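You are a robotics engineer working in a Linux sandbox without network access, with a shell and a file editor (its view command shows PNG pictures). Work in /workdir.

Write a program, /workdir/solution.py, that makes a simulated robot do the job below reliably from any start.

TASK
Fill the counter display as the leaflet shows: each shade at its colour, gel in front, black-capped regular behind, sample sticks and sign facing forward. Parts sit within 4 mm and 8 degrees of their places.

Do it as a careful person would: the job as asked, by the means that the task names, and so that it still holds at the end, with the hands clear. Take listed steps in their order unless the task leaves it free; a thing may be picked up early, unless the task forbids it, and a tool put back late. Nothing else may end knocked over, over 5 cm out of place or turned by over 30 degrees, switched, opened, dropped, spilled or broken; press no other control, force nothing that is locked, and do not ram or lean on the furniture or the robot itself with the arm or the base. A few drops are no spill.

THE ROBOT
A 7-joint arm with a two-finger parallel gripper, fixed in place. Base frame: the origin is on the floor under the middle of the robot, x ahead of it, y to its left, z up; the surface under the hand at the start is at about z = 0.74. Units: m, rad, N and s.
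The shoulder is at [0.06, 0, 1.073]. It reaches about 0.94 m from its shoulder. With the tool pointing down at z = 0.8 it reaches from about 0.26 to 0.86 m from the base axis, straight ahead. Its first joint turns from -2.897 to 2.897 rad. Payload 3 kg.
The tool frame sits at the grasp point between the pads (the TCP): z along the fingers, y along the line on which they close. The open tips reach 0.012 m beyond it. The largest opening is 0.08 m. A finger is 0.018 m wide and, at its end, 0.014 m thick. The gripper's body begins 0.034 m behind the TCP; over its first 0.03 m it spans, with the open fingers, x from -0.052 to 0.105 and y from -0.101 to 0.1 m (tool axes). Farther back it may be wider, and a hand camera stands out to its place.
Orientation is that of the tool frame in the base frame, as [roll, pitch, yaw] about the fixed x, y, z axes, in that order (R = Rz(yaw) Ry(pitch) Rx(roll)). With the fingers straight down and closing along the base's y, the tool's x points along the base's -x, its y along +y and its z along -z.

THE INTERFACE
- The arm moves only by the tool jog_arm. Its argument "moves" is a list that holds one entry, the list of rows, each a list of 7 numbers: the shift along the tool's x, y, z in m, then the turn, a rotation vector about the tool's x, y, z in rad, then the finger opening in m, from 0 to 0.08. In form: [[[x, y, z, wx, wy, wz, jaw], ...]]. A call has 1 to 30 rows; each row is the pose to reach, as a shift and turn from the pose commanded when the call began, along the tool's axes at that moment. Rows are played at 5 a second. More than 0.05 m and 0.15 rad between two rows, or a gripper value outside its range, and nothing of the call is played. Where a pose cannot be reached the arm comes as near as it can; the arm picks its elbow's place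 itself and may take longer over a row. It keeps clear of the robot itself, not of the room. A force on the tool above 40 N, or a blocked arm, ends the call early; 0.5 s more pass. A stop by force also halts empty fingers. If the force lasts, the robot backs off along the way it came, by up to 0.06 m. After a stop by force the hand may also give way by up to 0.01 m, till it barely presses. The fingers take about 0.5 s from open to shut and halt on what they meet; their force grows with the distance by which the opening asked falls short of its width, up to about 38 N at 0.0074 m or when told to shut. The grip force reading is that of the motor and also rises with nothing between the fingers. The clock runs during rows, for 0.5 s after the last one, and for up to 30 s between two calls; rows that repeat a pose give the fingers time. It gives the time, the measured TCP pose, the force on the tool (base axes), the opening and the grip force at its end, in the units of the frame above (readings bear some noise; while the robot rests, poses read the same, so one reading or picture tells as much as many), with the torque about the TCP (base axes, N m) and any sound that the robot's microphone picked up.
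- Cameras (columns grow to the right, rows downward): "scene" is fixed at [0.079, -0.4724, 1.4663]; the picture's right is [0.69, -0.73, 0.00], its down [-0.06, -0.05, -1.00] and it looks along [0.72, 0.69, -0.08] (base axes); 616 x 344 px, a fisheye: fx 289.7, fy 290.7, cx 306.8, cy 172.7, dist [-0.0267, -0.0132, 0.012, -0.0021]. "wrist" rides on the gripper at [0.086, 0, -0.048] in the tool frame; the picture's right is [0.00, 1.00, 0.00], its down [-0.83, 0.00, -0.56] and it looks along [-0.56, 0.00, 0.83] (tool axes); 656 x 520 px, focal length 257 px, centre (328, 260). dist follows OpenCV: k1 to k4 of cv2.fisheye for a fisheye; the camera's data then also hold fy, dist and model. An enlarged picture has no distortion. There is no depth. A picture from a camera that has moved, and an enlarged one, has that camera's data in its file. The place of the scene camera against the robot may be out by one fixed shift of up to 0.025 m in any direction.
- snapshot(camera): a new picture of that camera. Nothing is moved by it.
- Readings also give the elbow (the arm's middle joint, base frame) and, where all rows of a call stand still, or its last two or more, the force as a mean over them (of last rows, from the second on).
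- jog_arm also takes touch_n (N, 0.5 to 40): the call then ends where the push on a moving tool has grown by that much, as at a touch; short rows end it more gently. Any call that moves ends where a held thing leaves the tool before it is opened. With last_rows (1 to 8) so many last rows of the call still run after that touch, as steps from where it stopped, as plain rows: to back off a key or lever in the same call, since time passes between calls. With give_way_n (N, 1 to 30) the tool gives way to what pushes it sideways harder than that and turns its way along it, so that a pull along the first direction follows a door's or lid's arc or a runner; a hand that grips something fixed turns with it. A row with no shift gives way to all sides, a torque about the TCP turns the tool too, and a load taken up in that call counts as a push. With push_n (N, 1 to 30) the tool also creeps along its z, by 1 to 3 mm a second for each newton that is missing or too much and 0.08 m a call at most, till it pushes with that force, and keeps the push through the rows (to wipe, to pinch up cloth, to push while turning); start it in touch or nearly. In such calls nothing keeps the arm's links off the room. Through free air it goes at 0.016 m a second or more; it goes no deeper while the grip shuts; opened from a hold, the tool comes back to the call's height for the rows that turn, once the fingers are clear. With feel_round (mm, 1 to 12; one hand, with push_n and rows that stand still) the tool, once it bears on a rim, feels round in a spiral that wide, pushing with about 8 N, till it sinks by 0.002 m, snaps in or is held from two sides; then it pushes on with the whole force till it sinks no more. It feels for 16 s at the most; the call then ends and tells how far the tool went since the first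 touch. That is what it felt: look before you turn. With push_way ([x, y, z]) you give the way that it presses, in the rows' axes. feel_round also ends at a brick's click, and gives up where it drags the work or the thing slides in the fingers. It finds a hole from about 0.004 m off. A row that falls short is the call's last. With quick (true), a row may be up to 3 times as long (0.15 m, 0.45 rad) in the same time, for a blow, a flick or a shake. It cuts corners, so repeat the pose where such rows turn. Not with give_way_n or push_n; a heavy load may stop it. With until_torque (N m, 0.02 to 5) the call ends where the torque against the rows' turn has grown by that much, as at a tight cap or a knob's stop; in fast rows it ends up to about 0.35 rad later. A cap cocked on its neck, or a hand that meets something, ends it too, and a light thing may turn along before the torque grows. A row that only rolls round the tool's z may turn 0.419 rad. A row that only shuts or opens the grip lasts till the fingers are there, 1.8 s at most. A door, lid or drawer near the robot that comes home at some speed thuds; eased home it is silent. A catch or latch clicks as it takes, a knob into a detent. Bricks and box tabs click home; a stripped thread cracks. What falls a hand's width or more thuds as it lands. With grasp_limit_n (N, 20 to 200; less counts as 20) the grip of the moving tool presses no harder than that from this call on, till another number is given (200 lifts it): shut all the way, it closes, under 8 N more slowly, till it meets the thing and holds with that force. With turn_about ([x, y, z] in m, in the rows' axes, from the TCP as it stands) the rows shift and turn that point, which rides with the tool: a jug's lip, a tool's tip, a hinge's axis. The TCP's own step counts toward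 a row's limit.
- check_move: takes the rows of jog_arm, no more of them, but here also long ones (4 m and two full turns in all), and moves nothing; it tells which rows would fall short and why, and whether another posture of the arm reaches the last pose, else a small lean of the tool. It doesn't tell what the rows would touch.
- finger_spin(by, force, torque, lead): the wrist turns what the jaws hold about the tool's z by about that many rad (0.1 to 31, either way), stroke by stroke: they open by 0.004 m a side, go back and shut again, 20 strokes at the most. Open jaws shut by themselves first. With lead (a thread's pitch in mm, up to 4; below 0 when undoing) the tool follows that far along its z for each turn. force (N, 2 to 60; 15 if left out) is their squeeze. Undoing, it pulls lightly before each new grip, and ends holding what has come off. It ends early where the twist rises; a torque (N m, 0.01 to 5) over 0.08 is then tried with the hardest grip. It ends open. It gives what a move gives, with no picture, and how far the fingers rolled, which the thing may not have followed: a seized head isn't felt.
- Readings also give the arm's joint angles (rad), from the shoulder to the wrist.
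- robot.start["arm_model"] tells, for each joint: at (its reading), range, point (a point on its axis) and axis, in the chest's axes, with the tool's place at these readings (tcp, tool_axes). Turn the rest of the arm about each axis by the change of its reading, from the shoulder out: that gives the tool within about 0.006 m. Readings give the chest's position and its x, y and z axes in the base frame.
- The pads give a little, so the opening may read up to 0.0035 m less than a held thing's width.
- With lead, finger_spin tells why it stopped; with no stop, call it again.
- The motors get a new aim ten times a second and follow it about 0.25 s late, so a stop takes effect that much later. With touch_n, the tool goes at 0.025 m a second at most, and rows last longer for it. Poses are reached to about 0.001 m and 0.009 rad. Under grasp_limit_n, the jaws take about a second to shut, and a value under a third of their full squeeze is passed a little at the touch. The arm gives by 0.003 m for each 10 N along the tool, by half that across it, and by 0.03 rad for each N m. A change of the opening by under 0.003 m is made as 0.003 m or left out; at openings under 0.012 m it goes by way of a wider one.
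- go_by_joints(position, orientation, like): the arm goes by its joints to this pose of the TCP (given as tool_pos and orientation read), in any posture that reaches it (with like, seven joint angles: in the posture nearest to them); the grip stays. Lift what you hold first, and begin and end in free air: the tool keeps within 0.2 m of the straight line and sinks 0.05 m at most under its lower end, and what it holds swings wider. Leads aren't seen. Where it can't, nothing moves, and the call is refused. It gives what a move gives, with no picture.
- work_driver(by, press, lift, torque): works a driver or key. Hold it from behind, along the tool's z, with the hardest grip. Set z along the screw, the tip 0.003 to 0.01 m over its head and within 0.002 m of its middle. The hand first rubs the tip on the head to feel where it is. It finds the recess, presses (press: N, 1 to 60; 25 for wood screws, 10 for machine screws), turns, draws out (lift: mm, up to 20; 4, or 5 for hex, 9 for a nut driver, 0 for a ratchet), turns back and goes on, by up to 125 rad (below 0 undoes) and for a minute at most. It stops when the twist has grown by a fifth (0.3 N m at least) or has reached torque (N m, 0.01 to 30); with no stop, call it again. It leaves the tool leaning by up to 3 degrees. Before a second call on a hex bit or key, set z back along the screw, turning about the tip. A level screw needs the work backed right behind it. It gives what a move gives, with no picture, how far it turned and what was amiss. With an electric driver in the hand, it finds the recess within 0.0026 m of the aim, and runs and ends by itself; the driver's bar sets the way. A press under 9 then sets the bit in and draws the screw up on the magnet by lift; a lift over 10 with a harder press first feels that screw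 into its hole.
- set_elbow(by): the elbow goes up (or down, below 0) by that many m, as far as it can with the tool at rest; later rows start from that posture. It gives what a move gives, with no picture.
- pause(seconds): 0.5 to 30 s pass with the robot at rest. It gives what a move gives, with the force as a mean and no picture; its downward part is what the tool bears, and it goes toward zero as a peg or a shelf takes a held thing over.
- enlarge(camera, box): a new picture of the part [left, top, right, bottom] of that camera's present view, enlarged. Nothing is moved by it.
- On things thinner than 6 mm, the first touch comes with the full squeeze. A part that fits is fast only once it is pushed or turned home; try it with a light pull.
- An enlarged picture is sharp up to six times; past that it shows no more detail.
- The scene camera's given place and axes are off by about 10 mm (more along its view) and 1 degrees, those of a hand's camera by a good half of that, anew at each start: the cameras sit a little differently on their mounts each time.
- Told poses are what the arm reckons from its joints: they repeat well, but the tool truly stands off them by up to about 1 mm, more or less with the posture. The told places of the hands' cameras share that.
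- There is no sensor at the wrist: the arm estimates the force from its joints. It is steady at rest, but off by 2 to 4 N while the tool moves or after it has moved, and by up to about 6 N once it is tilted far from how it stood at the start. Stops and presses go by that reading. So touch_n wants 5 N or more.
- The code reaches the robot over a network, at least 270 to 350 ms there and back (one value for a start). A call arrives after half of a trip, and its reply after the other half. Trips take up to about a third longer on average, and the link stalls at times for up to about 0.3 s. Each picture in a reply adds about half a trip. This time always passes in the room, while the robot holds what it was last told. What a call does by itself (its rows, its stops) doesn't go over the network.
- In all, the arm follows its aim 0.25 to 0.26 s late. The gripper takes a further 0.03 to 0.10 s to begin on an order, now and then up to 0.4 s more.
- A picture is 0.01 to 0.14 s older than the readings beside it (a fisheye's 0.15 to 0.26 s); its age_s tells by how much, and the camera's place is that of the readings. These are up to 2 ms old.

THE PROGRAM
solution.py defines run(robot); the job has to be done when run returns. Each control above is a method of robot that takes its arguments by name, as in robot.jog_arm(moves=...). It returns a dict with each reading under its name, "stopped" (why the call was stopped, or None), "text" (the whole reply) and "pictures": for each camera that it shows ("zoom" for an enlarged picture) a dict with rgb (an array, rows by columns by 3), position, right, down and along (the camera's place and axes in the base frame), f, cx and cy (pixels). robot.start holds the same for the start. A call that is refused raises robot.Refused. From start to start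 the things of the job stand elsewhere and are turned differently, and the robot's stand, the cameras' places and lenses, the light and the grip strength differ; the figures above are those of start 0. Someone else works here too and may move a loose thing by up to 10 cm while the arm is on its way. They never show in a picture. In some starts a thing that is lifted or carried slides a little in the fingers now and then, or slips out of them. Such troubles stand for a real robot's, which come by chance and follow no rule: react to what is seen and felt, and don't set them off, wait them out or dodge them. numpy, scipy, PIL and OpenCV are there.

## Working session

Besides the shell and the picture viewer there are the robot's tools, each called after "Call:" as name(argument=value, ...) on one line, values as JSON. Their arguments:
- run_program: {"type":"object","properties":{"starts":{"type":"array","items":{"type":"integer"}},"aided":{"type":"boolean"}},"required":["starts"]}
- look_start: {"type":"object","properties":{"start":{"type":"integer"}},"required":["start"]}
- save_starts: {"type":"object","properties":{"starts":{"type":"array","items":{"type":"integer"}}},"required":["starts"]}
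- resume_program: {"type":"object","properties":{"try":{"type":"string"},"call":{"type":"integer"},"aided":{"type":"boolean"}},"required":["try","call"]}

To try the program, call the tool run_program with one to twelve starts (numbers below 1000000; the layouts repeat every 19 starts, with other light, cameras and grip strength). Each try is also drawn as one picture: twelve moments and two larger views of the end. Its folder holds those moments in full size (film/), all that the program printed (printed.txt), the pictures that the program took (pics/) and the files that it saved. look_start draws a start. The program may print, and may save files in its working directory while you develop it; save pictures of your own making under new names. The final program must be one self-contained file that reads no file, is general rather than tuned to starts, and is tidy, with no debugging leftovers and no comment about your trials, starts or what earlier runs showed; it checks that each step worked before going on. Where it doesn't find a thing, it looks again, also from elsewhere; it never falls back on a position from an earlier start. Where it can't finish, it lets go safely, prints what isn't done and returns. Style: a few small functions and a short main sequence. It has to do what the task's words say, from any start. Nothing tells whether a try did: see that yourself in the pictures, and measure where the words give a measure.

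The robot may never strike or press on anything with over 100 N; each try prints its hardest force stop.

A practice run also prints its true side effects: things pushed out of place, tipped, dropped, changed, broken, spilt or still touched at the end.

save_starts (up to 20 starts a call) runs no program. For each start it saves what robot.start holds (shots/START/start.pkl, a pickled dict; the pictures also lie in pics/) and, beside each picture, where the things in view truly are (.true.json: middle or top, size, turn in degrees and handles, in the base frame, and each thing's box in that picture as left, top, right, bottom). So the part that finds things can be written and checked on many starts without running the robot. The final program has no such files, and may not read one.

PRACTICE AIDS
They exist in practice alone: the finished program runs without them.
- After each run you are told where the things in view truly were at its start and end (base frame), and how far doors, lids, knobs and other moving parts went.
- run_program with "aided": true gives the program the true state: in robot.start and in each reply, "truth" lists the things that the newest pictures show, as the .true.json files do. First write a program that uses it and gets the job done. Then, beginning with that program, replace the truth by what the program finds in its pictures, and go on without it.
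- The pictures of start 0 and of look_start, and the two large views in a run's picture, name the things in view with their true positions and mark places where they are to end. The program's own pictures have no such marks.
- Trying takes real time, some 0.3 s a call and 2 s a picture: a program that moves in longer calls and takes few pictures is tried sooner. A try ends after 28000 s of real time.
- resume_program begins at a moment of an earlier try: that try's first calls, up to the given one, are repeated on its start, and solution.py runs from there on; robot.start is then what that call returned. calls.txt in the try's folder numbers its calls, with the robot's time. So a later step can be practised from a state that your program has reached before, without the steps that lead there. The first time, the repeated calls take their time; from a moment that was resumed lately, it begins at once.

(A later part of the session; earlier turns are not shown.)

```bash
cd /workdir/dev; ls; ls p; wc -l p/*; cat p/50_arm.py
```

```text
brief.sh
build.sh
cols.py
common.py
ed.py
flow.sh
geo.py
hand.py
lib0.py
m.png
m2.png
m3.png
mont.py
ortho.py
p
p_bak012
p_bak013
sheet.py
sheet_s0.png
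sheet_s12.png
sheet_w0.png
sheet_w12.png
sheet_w18.png
sheet_w6.png
show.py
sur.pkl
t1.py
t10.py
t11.py
t12.py
t13.py
t14.py
t15.py
t16.py
t17.py
t18.py
t2.py
t20.py
t21.py
t22.py
t23.py
t24.py
t25.py
t26.py
t27.py
t28.py
t29.py
t3.py
t30.py
t31.py
t32.py
t33.py
t34.py
t35.py
t36.py
t37.py
t38.py
t39.py
t4.py
t40.py
t41.py
t42.py
t5.py
t6.py
t7.py
t8.py
t9.py
truths.py
x1.py
x11.npy
x2.py
x_common.py
x_drop.py
x_drop1.py
x_drop2.py
x_log.py
10_geom.py
20_shapes.py
30_view.py
40_find.py
45_search.py
50_arm.py
60_plan.py
70_job.py
   71 p/10_geom.py
  125 p/20_shapes.py
  178 p/30_view.py
   53 p/40_find.py
  206 p/45_search.py
  136 p/50_arm.py
  129 p/60_plan.py
  440 p/70_job.py
 1338 total


# ---------------------------------------------------------------- the arm

class Trouble(Exception):
    """A step did not go as planned."""


def hand_at(frame, position, heading=0.0, tilt=0.0):
    """A tool pose in a frame.  Heading 0 looks along the frame's y; tilt swings the fingers that way."""
    return frame @ shift(*position) @ turn(z=heading) @ turn(x=tilt) @ along((0, 0, 0), -UP, (0, -1, 0))


def wrist_range(angle):
    return (angle + rad(135)) % (2 * np.pi) - rad(135)


def heading_of(tool):
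    """The hand's heading, counted so that going from one to another keeps the wrist in its range."""
    radial = np.arctan2(tool[1, 3], tool[0, 3])
    return radial + wrist_range(np.arctan2(-tool[0, 1], tool[1, 1]) - radial)


def path(corners, step=0.04, angle=0.12, rest=0):
    """Evenly spaced poses from corner to corner, without the first; each corner is held for some rows."""
    poses = []
    for start, end in zip(corners, corners[1:]):
        spin, way = heading_of(end) - heading_of(start), end[:3, 3] - start[:3, 3]
        swing = to_vector(inv(start) @ turn(z=-spin) @ end)[3:]
        count = int(max(norm(way) / step, (abs(spin) + norm(swing)) / angle)) + 1
        poses += [pose(start[:3, 3] + way * s, (turn(z=spin * s) @ start @ turn(*swing * s))[:3, :3])
                  for s in np.arange(1, count + 1) / count] + [end] * rest
    return poses


class Arm:
    """The robot's controls, in poses of the base frame."""

    def __init__(self, robot):
        self.robot, self.jaw = robot, 0.08
        self.read(robot.start)
        self.aim, self.eye = self.pose, Eye(self.pose, robot.start["pictures"]["wrist"])
        self.shoulder = np.add(robot.start["chest position"], robot.start["arm_model"]["point"][0])

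    def read(self, reply):
        self.pose = pose(reply["tool_pos"], Rotation.from_euler("xyz", reply["orientation"]).as_matrix())
        self.width, self.force, self.stopped = reply["width"], np.array(reply["wrist_force"]), reply["stopped"]
        self.joints = np.array(reply["joint angles"])

    def rows(self, poses):
        return [[[*map(float, to_vector(inv(self.aim) @ p)), float(self.jaw)] for p in poses]]

    def move(self, *targets, step=0.04, angle=0.12, rest=1, pressing=False, **options):
        """Goes through the poses; tells whether nothing stopped it."""
        poses = path([self.aim, *targets], step, angle, rest)
        for k in range(0, len(poses), 30):
            part = poses[k:k + 30]
            self.read(self.robot.jog_arm(moves=self.rows(part), **options))
            off = to_vector(inv(part[-1]) @ self.pose)
            if norm(off[:3]) > 8 * MM or norm(off[3:]) > 0.06:
                self.stopped = self.stopped or "it fell short"
            # The servo's steady offset is taken into the aim, but only half of its scatter.
            trust = 1 if self.stopped else 0 if pressing else 1 if norm(off[:3]) > 1.5 * MM else 0.5
            self.aim = part[-1] @ from_vector(off * trust)
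            if self.stopped:
                return False
        return True

    def go(self, *targets, **options):
        if not self.move(*targets, **options):
            raise Trouble(f"the arm was stopped ({self.stopped})")

    def grip(self, jaw, **options):
        self.jaw = float(np.clip(jaw, 0, 0.08))
        self.read(self.robot.jog_arm(moves=self.rows([self.aim] * 3), **options))

    def rise(self, height):
        return self.move(raised(self.aim, max(COUNTER_Z + height - self.aim[2, 3], 0)))

    def unwind(self, rest):
        """Goes by the joints to a pose in free air, into the posture with the elbow up."""
        like = [np.arctan2(*(rest[:3, 3] - self.shoulder)[1::-1]), *self.robot.start["joint angles"][1:6], 0]
        orientation = Rotation.from_matrix(rest[:3, :3]).as_euler("xyz")
        #D note('unwind', self.joints)
        with contextlib.suppress(self.robot.Refused):
            self.read(self.robot.go_by_joints(position=rest[:3, 3].tolist(), orientation=orientation.tolist(),
                                              like=list(map(float, like))))
            self.aim = self.pose
        #D note('   to', self.joints, mmdeg(inv(rest) @ self.pose))

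    def reaches(self, *targets):
        poses = path([self.aim, *targets], 0.3, 0.9)[:30]
        verdict = self.robot.check_move(moves=self.rows(poses))["text"]
        #D if "would fall short" in verdict: note('  short:', len(poses), verdict[:330].replace('\n', ' '), self.joints)
        return "would fall short" not in verdict

    def wrist(self, tool):
        """Where the forearm meets the wrist, and the forearm's way from there with the elbow up."""
        flange = carry(tool, (0, 0, -0.207))
        centre = flange + 0.088 * along(flange, tool[:3, 2], self.shoulder - flange)[:3, 0]
        line, length = along(centre, unit(self.shoulder - centre), UP), norm(self.shoulder - centre)
        bend = np.arccos(np.clip((0.0476 + length ** 2) / (0.7856 * length), -1, 1)) + 0.2
        return line @ turn(y=bend)

    def points(self, tool, hand):
        """The hand's points at this pose, and points under the wrist and forearm."""
        belly = carry(self.wrist(tool), BELLY) - 0.06 * UP
        return np.vstack([carry(tool, hand), belly])

    def strain(self, tool):
        """How awkward a pose is: stretched or cramped, near the end of the wrist's turn, or bent back."""
        wrist = self.wrist(tool)
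        stretch, local = norm(wrist[:3, 3] - self.shoulder), inv(tool) @ wrist
        twists = np.array([np.arctan2(local[1, 3], local[0, 3]), heading_of(tool) - np.arctan2(tool[1, 3], tool[0, 3])])
        twist = np.abs(wrist_range(twists) - rad(45)).max()
        bent = np.arctan2(local[:2, 2] @ unit(local[:2, 3]), -local[2, 2])
        if stretch > 0.716 or twist > rad(158):
            return np.inf
        return (2 * ramp(stretch, 0.68, 0.716) ** 2 + 2 * ramp(stretch, 0.36, 0.26)
                + ramp(twist, rad(125), rad(158)) + 2 * ramp(bent, 0.25, -0.6))

    def look(self, points=None, margin=0.012):
        """A new view: the whole picture, or enlarged round these points."""
        if points is None:
            return View(self.eye, self.robot.snapshot(camera="wrist")["pictures"]["wrist"], self.width)
        lens = self.robot.start["pictures"]["wrist"]
        size = np.array(lens["rgb"].shape[1::-1])
        local = carry(inv(self.pose @ self.eye.on_tool @ self.eye.error), points)
        depth = np.maximum(local[:, 2:], 0.02)
        spots, room = local[:, :2] / depth * lens["f"] + [lens["cx"], lens["cy"]], margin / depth * lens["f"]
        low, high = np.maximum((spots - room).min(0), 0), np.minimum((spots + room).max(0), size)
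        half = np.clip(np.max((high - low) / size), 1 / 6, 0.9) * size / 2
        middle = np.clip((low + high) / 2, half, size - half)
        window = [int(round(v)) for v in (*(middle - half), *(middle + half))]
        return View(self.eye, self.robot.enlarge(camera="wrist", box=window)["pictures"]["zoom"], self.width)
```

```bash
cd /workdir/dev; cat p/60_plan.py
```

```text
# ---------------------------------------------------------------- choosing grasps and ways

# The tool's pose in the part's frame as the fingers close, and once they have lined the part up.
# For a thin part, the fingers go on down by as much as dip, till they touch what it lies on.
Grasp = namedtuple("Grasp", "tool hold width cost dip")
GAP_TO_TAKE, GAP_TO_LEAVE = 12 * MM, 4 * MM
HEADROOM = 0.28  # the height of the TCP up to which the wrist passes under the shelf on the wall


class Relief:
    """The heights of all that stands on the counter."""

    def __init__(self, counter, things):
        self.counter, self.grown = counter, {}
        self.heights = counter.draw(counter.clutter.copy(), counter.frame, board_shape())
        for thing in things:
            counter.draw(self.heights, thing.pose, steps_shape() if thing.kind == "display" else thing.pieces)

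    def lifts(self, points, margins):
        """For each margin, how far the points must rise to clear everything by that much."""
        cells, z = self.counter.cells(points)
        columns, rows = np.rint(cells).astype(int).T
        for margin in margins:
            if margin not in self.grown:
                grown = cv2.dilate(self.heights, disc(margin))
                self.grown[margin] = grown + np.where(grown > 0.01, margin, 1.5 * MM)
            yield np.max(self.grown[margin][rows, columns] - z)

    def crowding(self, points):
        """A cost that grows as the points near something, or reach into the fringe."""
        tight = [lift > 0 for lift in self.lifts(points, (0, 2 * MM, 4 * MM, 8 * MM, 14 * MM))]
        cells, z = self.counter.cells(points)
        columns, rows = np.rint(cells).astype(int).T
        return np.inf if tight[0] else np.dot(tight[1:], (1.5, 0.8, 0.4, 0.2)) + 0.05 * np.sum(self.counter.fringe[rows, columns] > z)


def awkwardness(arm, relief, tool, opening):
    strain = arm.strain(tool)
    return strain + relief.crowding(arm.points(tool, hand_points(opening))) if strain < np.inf else strain


def grasp_at(tool, width, cost, dip=0):
    """A grasp; the closing fingers centre the part's axis between them and turn it square to them."""
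    axis, point = tool[2, :3], carry(inv(tool), UP * tool[2, 3])
    squared = shift(point[0], 0, point[2]) @ turn(*np.cross(axis, unit(axis * (1, 0, 1)))) @ shift(*-point)
    return Grasp(tool, tool @ inv(squared), width * MM, cost, dip * MM)


def standing_grasps(thing):
    if thing.kind == "sign":
        # Near one end, so that the camera looks down that edge at the foot's corner.
        return [grasp_at(hand_at(np.eye(4), (side * 0.075, 0, 0.126), side * np.pi / 2, rad(tilt)), 3, abs(tilt) / 30)
                for side in (-1, 1) for tilt in (0, 10, 20, -10)]
    if thing.kind == "stick":
        return [grasp_at(hand_at(np.eye(4), (0, 0, at * MM), 0, rad(tilt)), 12, abs(tilt - 20) / 30 + (at - 89) / 5)
                for at, tilt in [(89, tilt) for tilt in range(10, 56, 5)] + [(95, 10)]]
    return [grasp_at(hand_at(np.eye(4), (0, 0, thing.length - 0.010), rad(heading), rad(tilt)), 19, abs(tilt - 8) / 40)
            for heading in range(0, 360, 15) for tilt in range(-32, 49, 8)]


def roll_of(thing):
    """The turn about a lying part's axis to its level frame; for a stick, to the nearest of its four sides."""
    roll = np.arctan2(*(inv(thing.pose) @ level_frame(thing.pose))[1::-1, 0])
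    return roll if thing.bottle else np.round(roll / rad(90)) * rad(90)


def lying_grasps(thing, to_stand):
    """Grasps across a lying part: slanting over its top end to stand it up, or any that shifts it."""
    level, dips = turn(z=roll_of(thing)), not thing.bottle and abs(thing.pose[2, 2]) < 0.5
    ups, rolls, skews = range(0, 20 if dips else 11, 2), (0,), (0,)
    if thing.bottle:
        places, ups, rolls, skews = [(thing.length - 0.015, 19), (0.015, 33)], (0, 3, 6, 9), range(-24, 25, 8), (0, -15, 15)
    elif abs(level[0, 0]) > 0.5:
        places = [(at * MM, 12) for at in (92, 62, 35, 12)]
    else:  # a stick on its edge
        places = [(at * MM, 2.5) for at in (35, 12) if not to_stand]
    choices = (places[:1], (0,), (40, 45, 50), (0,), (0,)) if to_stand else (places, (0, 1), range(45, 136, 15), rolls, skews)
    grasps = []
    for (at, width), flip, slant, roll, skew, up in itertools.product(*choices, ups):
        tool = hand_at(level @ shift(0, -up * MM, at) @ turn(y=rad(skew)), (0, 0, 0), rad(roll), rad(slant)) @ turn(z=flip * np.pi)
        cost = up / 10 + abs(roll) / 24 + abs(skew) / 10 + (0 if to_stand else abs(slant - 90) / 90)
        grasps.append(grasp_at(tool, width, cost, dips * min(up, 12)))
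    return grasps


def laid_down(thing, grasp, spot):
    """A lying part's pose on a spot, with its top end to the arm's left, from where it is easily stood up."""
    axis, roll = carry(turn(z=rad(100)), unit(spot[:3, 3] * (1, 1, 0))), roll_of(thing)
    face_up = 0 if thing.bottle else rad(25) * np.sin(roll)  # so that a stick on its edge sinks onto its back
    place = along(spot[:3, 3], axis, np.cross(axis, UP)) @ turn(z=face_up - roll) @ shift(*-thing.middle)
    lowest = min(carry(place, thing.points)[:, 2].min(), carry(place @ grasp.hold, hand_points(grasp.width + GAP_TO_LEAVE))[:, 2].min() - 2 * MM)
    return raised(place, spot[2, 3] - lowest)


def plans(arm, relief, thing, grasps, goals, shunned):
    """Pairs of a grasp and a goal that suit the arm and leave room at both ends, the best first."""
    ticket = itertools.count()
    queue = sorted((grasp.cost, next(ticket), grasp, None, False) for grasp in grasps)
    while queue and queue[0][0] < np.inf:
        total, _, grasp, goal, ready = heapq.heappop(queue)
        tools = [thing.pose @ grasp.tool] + ([] if goal is None else [goal @ grasp.hold])
        if any(alike(tool, old) for tool in tools for old in shunned):
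            continue
        if ready:
            #D note(thing.name, total, 'take', brief(inv(relief.counter.frame) @ tools[0]), 'leave', brief(inv(relief.counter.frame) @ tools[1]))
            yield grasp, goal
            continue
        total += awkwardness(arm, relief, tools[-1], grasp.width + (GAP_TO_TAKE if goal is None else GAP_TO_LEAVE))
        if total < np.inf:
            for place, extra in goals(grasp) if goal is None else [(goal, 0)]:
                heapq.heappush(queue, (total + extra, next(ticket), grasp, place, goal is not None))


def route(arm, relief, start, end, hand, margin):
    """The corners of a clear way: up over the height of any bottle, across (maybe round by the front) and down."""
    level = min(max(start[2, 3], end[2, 3]), COUNTER_Z + HEADROOM)
    first, last = raised(start, level - start[2, 3]), raised(end, level - end[2, 3])
    frame, ways = relief.counter.frame, []
    for front in (None, 0.0, -0.15):
        corners = [first, last]
        if front is not None:
            corners[1:1] = [shift(*frame[:3, 1] * min(front - carry(inv(frame), p[:3, 3])[1], 0)) @ p for p in corners]
        points = np.vstack([arm.points(p, hand) for p in [first] + path(corners, 0.015)])
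        lift = max(*relief.lifts(points, [margin]), COUNTER_Z + 0.1 - points[:, 2].min(), 0)
        ways.append((lift + 0.02 * (front is not None), [raised(p, lift) for p in corners] + [end]))
    corners = [start] + min(ways, key=lambda way: way[0])[1]
    return [corner for before, corner in zip(corners, corners[1:]) if corner is end or not alike(before, corner, MM, 0.01)]
```

```bash
cd /workdir/dev; cat p/70_job.py
```

```text
# ---------------------------------------------------------------- the job

# Places of the hand over the board, with heading and tilt: to calibrate the camera, and to see the counter.
CALIBRATION = [((0, 0, 0.25), 1.4, 0), ((0, 0, 0.25), -1.4, 0), ((0, -0.06, 0.22), 0, 0.5)]
FRONT = ((0, -0.08, 0.3), 0, 0.2)
SURVEY = [FRONT, ((-0.22, -0.13, 0.27), 0, 0), ((-0.29, 0.02, 0.27), 0.2, 0),
          ((0.22, -0.13, 0.27), 0, 0), ((0.27, -0.02, 0.27), -0.4, 0.1)]
FARTHER = [((0.3, -0.18, 0.27), -1.3, 0), ((0.05, -0.17, 0.25), 0, -0.3), ((-0.3, -0.15, 0.27), 1.3, 0),
           ((-0.1, 0.1, 0.28), 1.4, 0), ((0.05, 0.05, 0.28), -1.2, 0.2)]
REVIEW = SURVEY[1::2] + [FRONT]
# Offsets along and across the row at which a foot is tried on its hole, in units of the hole's play.
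TRIES = [(0, 0), (0, -1), (0, 1), (0, 0), (1, -2), (-1, 2), (0, 0), (-1, -1), (1, 1), (0, 0), (0, -3), (0, 3),
         (0, 0), (0, -5), (0, 5), (0, 0), (2, 0), (-2, 0), (0, 0), (0, -7), (0, 7), (0, 0), (0, -4), (0, 4),
         (0, 0), (0, -9), (0, 9), (0, 0), (0, -2), (0, 2)]
YAWS = np.arange(24) * np.pi / 12
HOVER = 0.05


class Scene:
    """What is known of the counter, the display and the parts."""

    def __init__(self):
        self.display, self.rack, self.counter = Thing("display"), Thing("rack"), None
        self.sign = Thing("sign")
        self.parts = [self.sign] + [Thing(kind, shade) for kind in ("stick", "regular", "gel") for shade in SHADES]

    def others(self, *leave_out):
        return [thing for thing in [self.display] + self.parts if thing.pose is not None and thing not in leave_out]

    def relief(self, *leave_out):
        return Relief(self.counter, self.others(*leave_out))

    def seat(self, part):
        y, rim, depth = ROWS[part.kind]
        return self.display.pose @ shift(COLUMN.get(part.shade, 0) * MM, y * MM, (rim - depth) * MM)

    def calibrate(self, views):
        """Learns the camera's true place on the hand, and its colour cast, from the display."""
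        display, eye = self.display, views[0].eye
        eye.error = np.eye(4)
        sights = [(view.told[:3, :3], place) for view in views[:4] if (place := spot_display(view, display)) is not None]
        if len(sights) < 2:
            return False
        # Each view puts the display off by the camera's shift, turned as the camera was.
        terms = np.vstack([np.c_[np.eye(3)[:, :2], -axes] for axes, _ in sights])
        x = np.linalg.lstsq(terms, np.ravel([place[:3, 3] - COUNTER_Z * UP for _, place in sights]), rcond=None)[0]
        eye.error, display.pose = shift(*x[2:]), along((*x[:2], COUNTER_Z), UP, sights[0][1][:3, 0])
        eye.gain = colour_cast(views, display)
        for view in views:
            view.develop()
        display.pose, share = fit(views, display, display.pose, (10, 10, 6, 0.1, 0.1, 2),
                                  reaches=(10, 8, 6, 4, 3, 2, 1, 1), calibrate=True)
        #D note('display', mmdeg(display.pose), share, 'eye', mmdeg(eye.error), 'from', x[2:] * 1000); keep('cal', views, [display])
        return share > 0.6

    def check(self, holder, views):
        """Tells whether the views show the display or the rack where it was, and refines its pose."""
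        doubt = (1.5, 1.5, 0.7, 0.2, 0.2, 0.4) if holder is self.display else (1.5, 1.5, 0.2, 0.03, 0.03, 0.1)
        place, share = fit(views, holder, holder.pose, doubt, self.others(holder), reaches=(3, 2, 1, 1))
        #D note(' ', holder.kind, share, mmdeg(inv(holder.pose) @ place)[:3])
        if share > 0.4:
            holder.pose = place
        return share > 0.4

    def check_seat(self, views, part):
        """Notes whether the views show the part home in its hole; gives the pose in which they show it there."""
        seat = self.seat(part)
        place, share = refit(views, part, seat, self.counter, self.others(part))
        off = carry(inv(seat) @ place, part.middle) - part.middle
        part.seated = share > 0.42 and norm(off) < 5.5 * MM and lean_of(place) < rad(7)
        #D if part.seated or share > 0.3: note('  seat', part.name, part.seated, share, off * 1000, mmdeg(inv(seat) @ place)[3:])
        return place if part.seated or share > 0.6 else None

    def update(self, views):
        """Maps the counter and finds the display and every part."""
        display = self.display
        if not self.check(display, views):
            display.pose = next((place for view in views if (place := spot_display(view, display)) is not None), display.pose)
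            self.check(display, views)
        if self.rack.pose is None:  # it is fixed to the board on which the display first stands
            self.rack.pose = display.pose
        self.counter = Counter(self.rack.pose, views)
        for part in self.parts:
            place = self.check_seat(views, part) if part.tried else None
            if place is None:
                place, match = find(views, part, self.counter, self.others(part))
                #D if match < 0.62 or lean_of(place) > 0.2 or (part.pose is not None and not alike(part.pose, place, 0.005, 4)): note('  found', part.name, match, None if place is None else mmdeg(inv(self.counter.frame) @ place))
                place = place if match > 0.5 else None
            part.sighted(place)
        #D keep('survey', views, self.others())

    def spots(self, shoulder, avoid=()):
        """Free, level places on the counter or the board within easy reach, each with a cost."""
        counter = self.counter
        edges = cv2.morphologyEx(counter.board, cv2.MORPH_GRADIENT, disc(CELL)) > 0
        taken = np.vstack([counter.grid[(self.relief().heights + counter.fringe > 0.012) | edges][::5], *avoid])
        found = []
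        for x, y in itertools.product(np.arange(-0.32, 0.41, 0.04), np.arange(-0.24, 0.01, 0.04)):
            place = counter.frame @ shift(x, y)
            room, reach = norm(taken[:, :2] - place[:2, 3], axis=1).min(), norm(place[:2, 3] - shoulder[:2])
            if room > 0.055:
                found.append((raised(place, counter.floor(place[:3, 3]) - place[2, 3]),
                              20 * max(0.11 - room, 0) + 10 * max(abs(reach - 0.54) - 0.04, 0)))
        return sorted(found, key=lambda pair: pair[1])[:8]

    def in_rack(self, part, place):
        return not part.bottle and lean_of(place) < STANDS and carry(inv(self.rack.pose), place[:3, 3])[1] > 0.13


class Hand:
    """Taking, carrying and placing one part at a time."""

    def __init__(self, arm, scene):
        self.arm, self.scene = arm, scene
        self.part = self.grip = self.origin = None  # what is held, its pose in the tool's frame, and where it was
        self.span = 0.0  # the opening at which it was gripped
        self.shunned = []  # tool poses at which taking a part failed

    def way(self, start, end, part=None, grip=None):
        hand = hand_points(0.034 if part else round(max(self.arm.width, self.arm.jaw), 3))
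        if part:
            hand = np.vstack([hand, carry(grip, crust(*zip(part.points.min(0) / MM, part.points.max(0) / MM)))])
        return route(self.arm, self.scene.relief(part), start, end, hand, 0.012 if part else 0.016)

    def travel(self, target):
        corners = self.way(self.arm.aim, target, self.part, self.grip) if self.scene.counter else [target]
        self.arm.go(*corners, step=0.03 if self.part else 0.04, rest=2)

    def holding(self):
        return self.part is not None and self.arm.width > 0.6 * self.span

    def bring(self, place, **options):
        """Moves the held part to a pose; gives how high above it the foot ends."""
        self.arm.move(place @ inv(self.grip), **options)
        if not self.holding():
            raise Trouble(f"the {self.part.name} slipped out")
        return (self.arm.pose @ self.grip - place)[2, 3]

    def last_look(self, part):
        """Refines the pose of a part from above it; tells whether it has hardly moved."""
        scene, view = self.scene, self.arm.look(carry(part.pose, part.points), 0.02)
        place, share = refit([view], part, part.pose, scene.counter, scene.others(part))
        if share < 0.6 and lean_of(part.pose) > STANDS:  # it may have rolled
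            rolled = refit([view], part, climb([view], part, part.pose), scene.counter, scene.others(part))
            place, share = max((place, share), rolled, key=lambda pair: pair[1])
        #D note('  look', share, mmdeg(inv(part.pose) @ place)); keep('look', [view], [part], place=place)
        if share < 0.45:
            raise Trouble(f"the {part.name} is not where it was")
        moved, part.pose = np.abs(spine(part, place) - spine(part, part.pose)).max(), place
        return moved < 6 * MM

    def take(self, part, grasp):
        """Picks a part up; tells whether it was still near enough for this grasp."""
        arm = self.arm
        self.shunned.append(part.pose @ grasp.tool)
        self.travel(raised(part.pose @ grasp.tool, HOVER))
        if not self.last_look(part):
            self.shunned.pop()
            return False
        tool, arm.jaw = part.pose @ grasp.tool, grasp.width + GAP_TO_TAKE
        arm.go(raised(tool, HOVER - 5 * MM), rest=3)
        if not arm.move(raised(tool, grasp.dip / 4), step=0.005, touch_n=9):
            #D note('  blocked', mmdeg(inv(tool) @ arm.pose), arm.force, arm.stopped[:30])
            raise Trouble(f"the hand met something on its way to the {part.name}")
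        if grasp.dip:
            arm.move(raised(tool, -grasp.dip), step=MM, touch_n=6)
            #D note('  dip', (arm.pose - tool)[2, 3] * 1000, arm.force, bool(arm.stopped))
            grasp = grasp_at(inv(part.pose) @ raised(tool, (arm.pose - tool)[2, 3]), grasp.width / MM, 0)
        arm.grip(0)
        #D note('  grip', arm.width * 1000, arm.force, arm.joints)
        if abs(arm.width - grasp.width + MM) > min(4 * MM, 0.5 * grasp.width):
            raise Trouble(f"the fingers missed the {part.name}")
        self.part, self.grip, self.origin, self.span, self.shunned = part, inv(grasp.hold), part.pose, arm.width, []
        part.seated = part.laid = False
        return True

    def corner(self):
        """The x of the held sign's end that is under the camera."""
        return 0.12 * np.sign(self.grip[0, 0])

    def measure(self, *also):
        """Fits the held part in a new view that also shows these points."""
        part = self.part
        shown = [(self.corner(), 0, z) for z in (0, part.length)] if part.kind == "sign" else part.points
        view = self.arm.look(np.vstack([carry(self.arm.pose @ self.grip, shown), *also]), 0.008)
        best = view.tool @ self.grip, 0.4
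        for pitch in (0,) if part.kind == "sign" else (0, 8, -8, 18, -18):
            if best[1] < 0.65:
                found = fit([view], part, view.tool @ turn(y=rad(pitch)) @ self.grip, (3, 0.5, 3, 0.4, 4, 0.4),
                            pivot=view.tool, reaches=(10, 6, 4, 3, 2, 1, 1))
                best = max(best, (found[0], found[1] - 0.1 * bool(pitch)), key=lambda pair: pair[1])
        #D note('  held', best[1], mmdeg(inv(view.tool) @ best[0] @ inv(self.grip)))
        part.pose, self.grip = best[0], inv(view.tool) @ best[0]
        #D keep('held', [view], [part, self.scene.display])
        return view

    def release(self):
        self.part.pose, self.part = self.arm.pose @ self.grip, None
        self.arm.grip(max(self.arm.width + GAP_TO_LEAVE + MM, 0.014))
        self.arm.go(raised(self.arm.aim, HOVER), step=0.02, rest=2)

    def set_down(self, goal):
        self.travel(raised(goal, 0.02) @ inv(self.grip))
        self.part.laid, self.part.seen = lean_of(goal) > 0.5, self.part.bottle  # a stick has to be found again
        if self.part.bottle and not self.part.laid:
            self.measure()
        self.bring(raised(goal, 0.008), step=0.01)
        short = self.bring(raised(goal, -0.01), step=1.5 * MM, touch_n=6)
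        #D note('  set down', short * 1000 - 10)
        self.release()

    def tipped(self, mouth, outward, depth, tilt):
        """The held sign's pose with its near corner down in the slot and its far corner up."""
        side = np.sign(self.corner())
        return (raised(mouth, -depth * MM) @ shift(self.corner() + side * outward * MM)
                @ turn(y=side * rad(tilt)) @ shift(-self.corner()))

    def enter(self, mouth):
        """Tries the held part's foot on a hole and lowers it to the bottom; tells whether it got there."""
        sign, depth = self.part.kind == "sign", ROWS[self.part.kind][2] * MM
        first = self.tipped(mouth, -5, 0, 4) if sign else mouth
        self.bring(raised(first, 4 * MM), step=0.01, rest=2)
        short = self.bring(raised(first, -3 * MM), step=MM, rest=2, pressing=True)
        #D note('  try end', mmdeg(inv(first) @ self.arm.pose @ self.grip), self.arm.force)
        if short > 1.5 * MM:
            return False
        if not sign:
            short = self.bring(raised(mouth, -depth - 5 * MM), step=MM, touch_n=7)
            #D note('  bottom', mmdeg(inv(mouth) @ self.arm.pose @ self.grip), self.arm.force)
            return short < 9 * MM
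        # With the near corner against the end of the slot, the far corner clears the other end.
        for stage in ((-5, 12, 4), (3, 12, 4), (3, 16, 0.5), (0, 17, 0)):
            short = self.bring(self.tipped(mouth, *stage), step=MM, angle=0.006, touch_n=14, pressing=True)
            #D note('  stage', stage, mmdeg(inv(self.tipped(mouth, *stage)) @ self.arm.pose @ self.grip), self.arm.force, self.arm.stopped and 'STOP')
            if short > 4 * MM:
                return False
        # Should it not stay upright, it sinks forward, which leaves more room at the racks behind it.
        self.bring(raised(mouth, -depth) @ turn(x=rad(0.3)), step=MM, pressing=True)
        return True

    def slot_in(self, holder, mouth):
        """Puts the held part into a hole, looking again and shifting a little while it won't go in."""
        part, mouth = self.part, inv(holder.pose) @ mouth
        play, hover = (1.0 if part.bottle else 0.35) * MM, 0.04 if part.kind == "stick" else 0.014
        above = self.tipped(mouth, -5, hover / -MM, 4) if part.kind == "sign" else raised(mouth, hover)
        self.travel(holder.pose @ above @ inv(self.grip))
        for x, y in TRIES:
            if not (x or y) or part.kind == "sign":
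                self.bring(holder.pose @ above, step=0.01, rest=2)
                beside = mouth[:3, 3] + [(-0.06, -0.03, 0), (0.06, -0.03, 0)]
                view = self.measure(*carry(holder.pose, beside[:2 * (part.kind != "sign")]))
                if not self.scene.check(holder, [view]) and holder.kind == "display":
                    raise Trouble("the display is not where it was")
            if self.enter(holder.pose @ shift(x * play, y * play) @ mouth):
                return self.release()
            lowest = carry(self.arm.aim @ self.grip, part.points)[:, 2].min()
            self.arm.move(raised(self.arm.aim, (holder.pose @ mouth)[2, 3] + 7 * MM - lowest), step=0.004)
        raise Trouble(f"the {part.name} does not go in")

    def insert(self, goal):
        part, scene = self.part, self.scene
        part.tried = True
        self.slot_in(scene.display, raised(goal, ROWS[part.kind][2] * MM))
        if part.kind == "sign":
            self.travel(hand_at(scene.display.pose, *FRONT))
        view = self.arm.look(carry(scene.seat(part), part.points))
        part.sighted(scene.check_seat([view], part))
        #D keep('seat', [view], [part])

    def park(self, goal):
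        rack = self.scene.rack
        self.slot_in(rack, along((*goal[:2, 3], rack.pose[2, 3] + RACK_SLOTS[0][2] * MM), UP, goal[:3, 0]))

    def let_go(self):
        """Puts back what is still held, or at least lowers it onto what is under it, and clears the hand."""
        arm = self.arm
        if self.part:
            arm.grip(0)
        with contextlib.suppress(Trouble):
            if self.holding():
                (self.park if self.scene.in_rack(self.part, self.origin) else self.set_down)(self.origin)
        if self.part and arm.width > 0.7 * MM:
            arm.move(raised(arm.aim, COUNTER_Z - arm.aim[2, 3]), step=0.004, touch_n=6)
        if self.part:
            self.part.pose, self.part = None, None
        if arm.jaw == 0:
            arm.grip(arm.width + GAP_TO_TAKE)
        arm.rise(0.24)


class Job:
    """Looks, and decides what to move where."""

    def __init__(self, robot):
        self.arm, self.scene = Arm(robot), Scene()
        self.hand = Hand(self.arm, self.scene)

    def views_from(self, stops):
        scene, views = self.scene, []
        for stop in stops:
            with contextlib.suppress(Trouble):
                self.hand.travel(hand_at(scene.counter.frame if scene.counter else scene.display.pose, *stop))
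            if self.arm.jaw < 0.08:
                self.arm.grip(0.08)
            views.append(self.arm.look())
        return views

    def get_bearings(self):
        """Swings round until the display is in view, calibrates the camera on it and finds the parts."""
        arm, scene = self.arm, self.scene
        azimuth = np.arctan2(*arm.pose[1::-1, 3])
        for swing in (None, 0, -0.5, 0.5, -1, 1, -1.5, 1.5):
            if swing is not None:
                arm.move(hand_at(turn(z=azimuth + swing - np.pi / 2), (0, 0.44, COUNTER_Z + 0.34)))
            scene.display.pose = spot_display(arm.look(), scene.display)
            if scene.display.pose is not None:
                views = self.views_from(CALIBRATION + SURVEY)
                if scene.calibrate(views):
                    scene.update(views)
                    if not all(part.seen for part in scene.parts):
                        scene.update(views + self.views_from(FARTHER))
                    return True
        return False

    def survey(self, stops):
        self.unwind()
        self.scene.update(self.views_from(stops))

    def unwind(self):
        """Brings the elbow back up, in front of the display, if it has wandered off to the side."""
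        if abs(self.arm.joints[2]) > 0.8:
            rest = hand_at(self.scene.counter.frame, (0, -0.1, 0.32))
            with contextlib.suppress(Trouble):
                self.hand.travel(rest)
            self.arm.unwind(rest)

    def moves(self, part, avoid=()):
        """The moves that would bring a part on, the most direct first: grasps, goals and how to finish.

        With points to avoid, a standing part is only set aside.
        """
        arm, scene, hand = self.arm, self.scene, self.hand
        spots, ahead, lean = scene.spots(arm.shoulder, avoid), scene.display.pose[:3, 1], lean_of(part.pose)

        def seats(grasp):
            goals = [scene.seat(part) @ turn(z=yaw) for yaw in (YAWS if part.bottle else [0])]
            return [(goal, part.bottle * (1 + (goal @ grasp.hold)[:3, 0] @ ahead)) for goal in goals]

        def standing(_):
            return [(spot @ turn(z=yaw), cost) for spot, cost in spots for yaw in YAWS[::2]]

        def toppling(_):
            """A stick that lay on its face is left leaning over backward, to sink onto its back."""
            return [(place @ shift(y=-0.05) @ turn(x=rad(-10)), cost) for place, cost in standing(_)]

        def lying(grasp):
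            return [(laid_down(part, grasp, spot), cost) for spot, cost in spots]

        if lean < 0.5:
            yield standing_grasps(part), *((standing, hand.set_down) if len(avoid) else (seats, hand.insert))
        if part.kind == "sign" or scene.in_rack(part, part.pose) or (part.bottle and lean < STANDS):
            return
        if part.bottle:
            yield lying_grasps(part, True), standing, hand.set_down
        else:
            yield lying_grasps(part, True), *((toppling, hand.set_down) if np.cos(roll_of(part)) < -0.5 else (seats, hand.insert))
        if not part.laid:
            yield lying_grasps(part, False), lying, hand.set_down

    def choose(self, part, grasps, goals, ignored=()):
        """The best grasp and goal that the arm can follow, or None."""
        arm, hand, shunned = self.arm, self.hand, [] if ignored else list(self.hand.shunned)
        for grasp, goal in itertools.islice(plans(arm, self.scene.relief(part, *ignored), part, grasps, goals, shunned), 12):
            take, leave = part.pose @ grasp.tool, goal @ grasp.hold
            there = hand.way(arm.aim, raised(take, HOVER)) + [take]
            if arm.reaches(*there, *hand.way(take, raised(leave, 0.03), part, inv(grasp.hold)), leave):
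                return grasp, goal
            shunned.append(leave if arm.reaches(*there) else take)
        return None

    def advance(self, part, avoid=()):
        """Makes one move with a part; tells whether there was room for one."""
        self.unwind()
        for grasps, goals, finish in self.moves(part, avoid):
            plan = self.choose(part, grasps, goals)
            if plan:
                if self.hand.take(part, plan[0]):
                    finish(plan[1])
                return True
        return False

    def make_room(self, part, even_seated):
        """Sets aside a bottle that is in the way of the part's next move."""
        bottles = [other for other in self.scene.others(part) if other.bottle and (even_seated or not other.seated)]
        for grasps, goals, _ in self.moves(part):
            plan = self.choose(part, grasps, goals, bottles)
            if plan:
                grasp, goal = plan
                hand = hand_points(grasp.width + GAP_TO_TAKE)
                ends = [self.arm.points(tool, hand) for tool in (part.pose @ grasp.tool, goal @ grasp.hold)]
                swept = np.vstack([points[points[:, 2] < points[:, 2].min() + 0.1] for points in ends])
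                bottles.sort(key=lambda other: norm(swept[:, None] - spine(other, other.pose), axis=2).min())
                #D note('make room', [other.name for other in bottles[:3]])
                return any(self.advance(other, swept) for other in bottles[:3])
        return False

    def fill(self, part):
        """Gets one part into its place, by as many moves as that takes."""
        for _ in range(12):
            try:
                if not part.seen:
                    self.survey(SURVEY + FARTHER)
                if part.seated or not part.seen or self.scene.sign.pose is None:  # no way is safe near an unseen sign
                    #D if not part.seated: note('GIVE UP (unseen)', part.name)
                    return
                if not (self.advance(part) or self.make_room(part, False) or self.make_room(part, True)):
                    #D note('GIVE UP', part.name)
                    self.hand.shunned, part.laid = [], False
                    return
            except (Trouble, self.arm.robot.Refused) as trouble:
                print(f"{part.name}: {trouble}")
                #D note('TROUBLE', str(trouble)[:150]); keep('trouble', [self.arm.look()], [])
                self.hand.let_go()
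                part.seen = False


def run(robot):
    job = Job(robot)
    left = job.scene.parts
    for _ in range(3 if job.get_bearings() else 0):
        for kind in ROWS:
            for part in 2 * [part for part in left if part.kind == kind]:
                job.fill(part)
        job.survey(REVIEW)
        left = [part for part in job.scene.parts if not part.seated]
        if not left:
            break
    print("Not done: " + ", ".join(part.name for part in left) if left else "The display is filled.")
```

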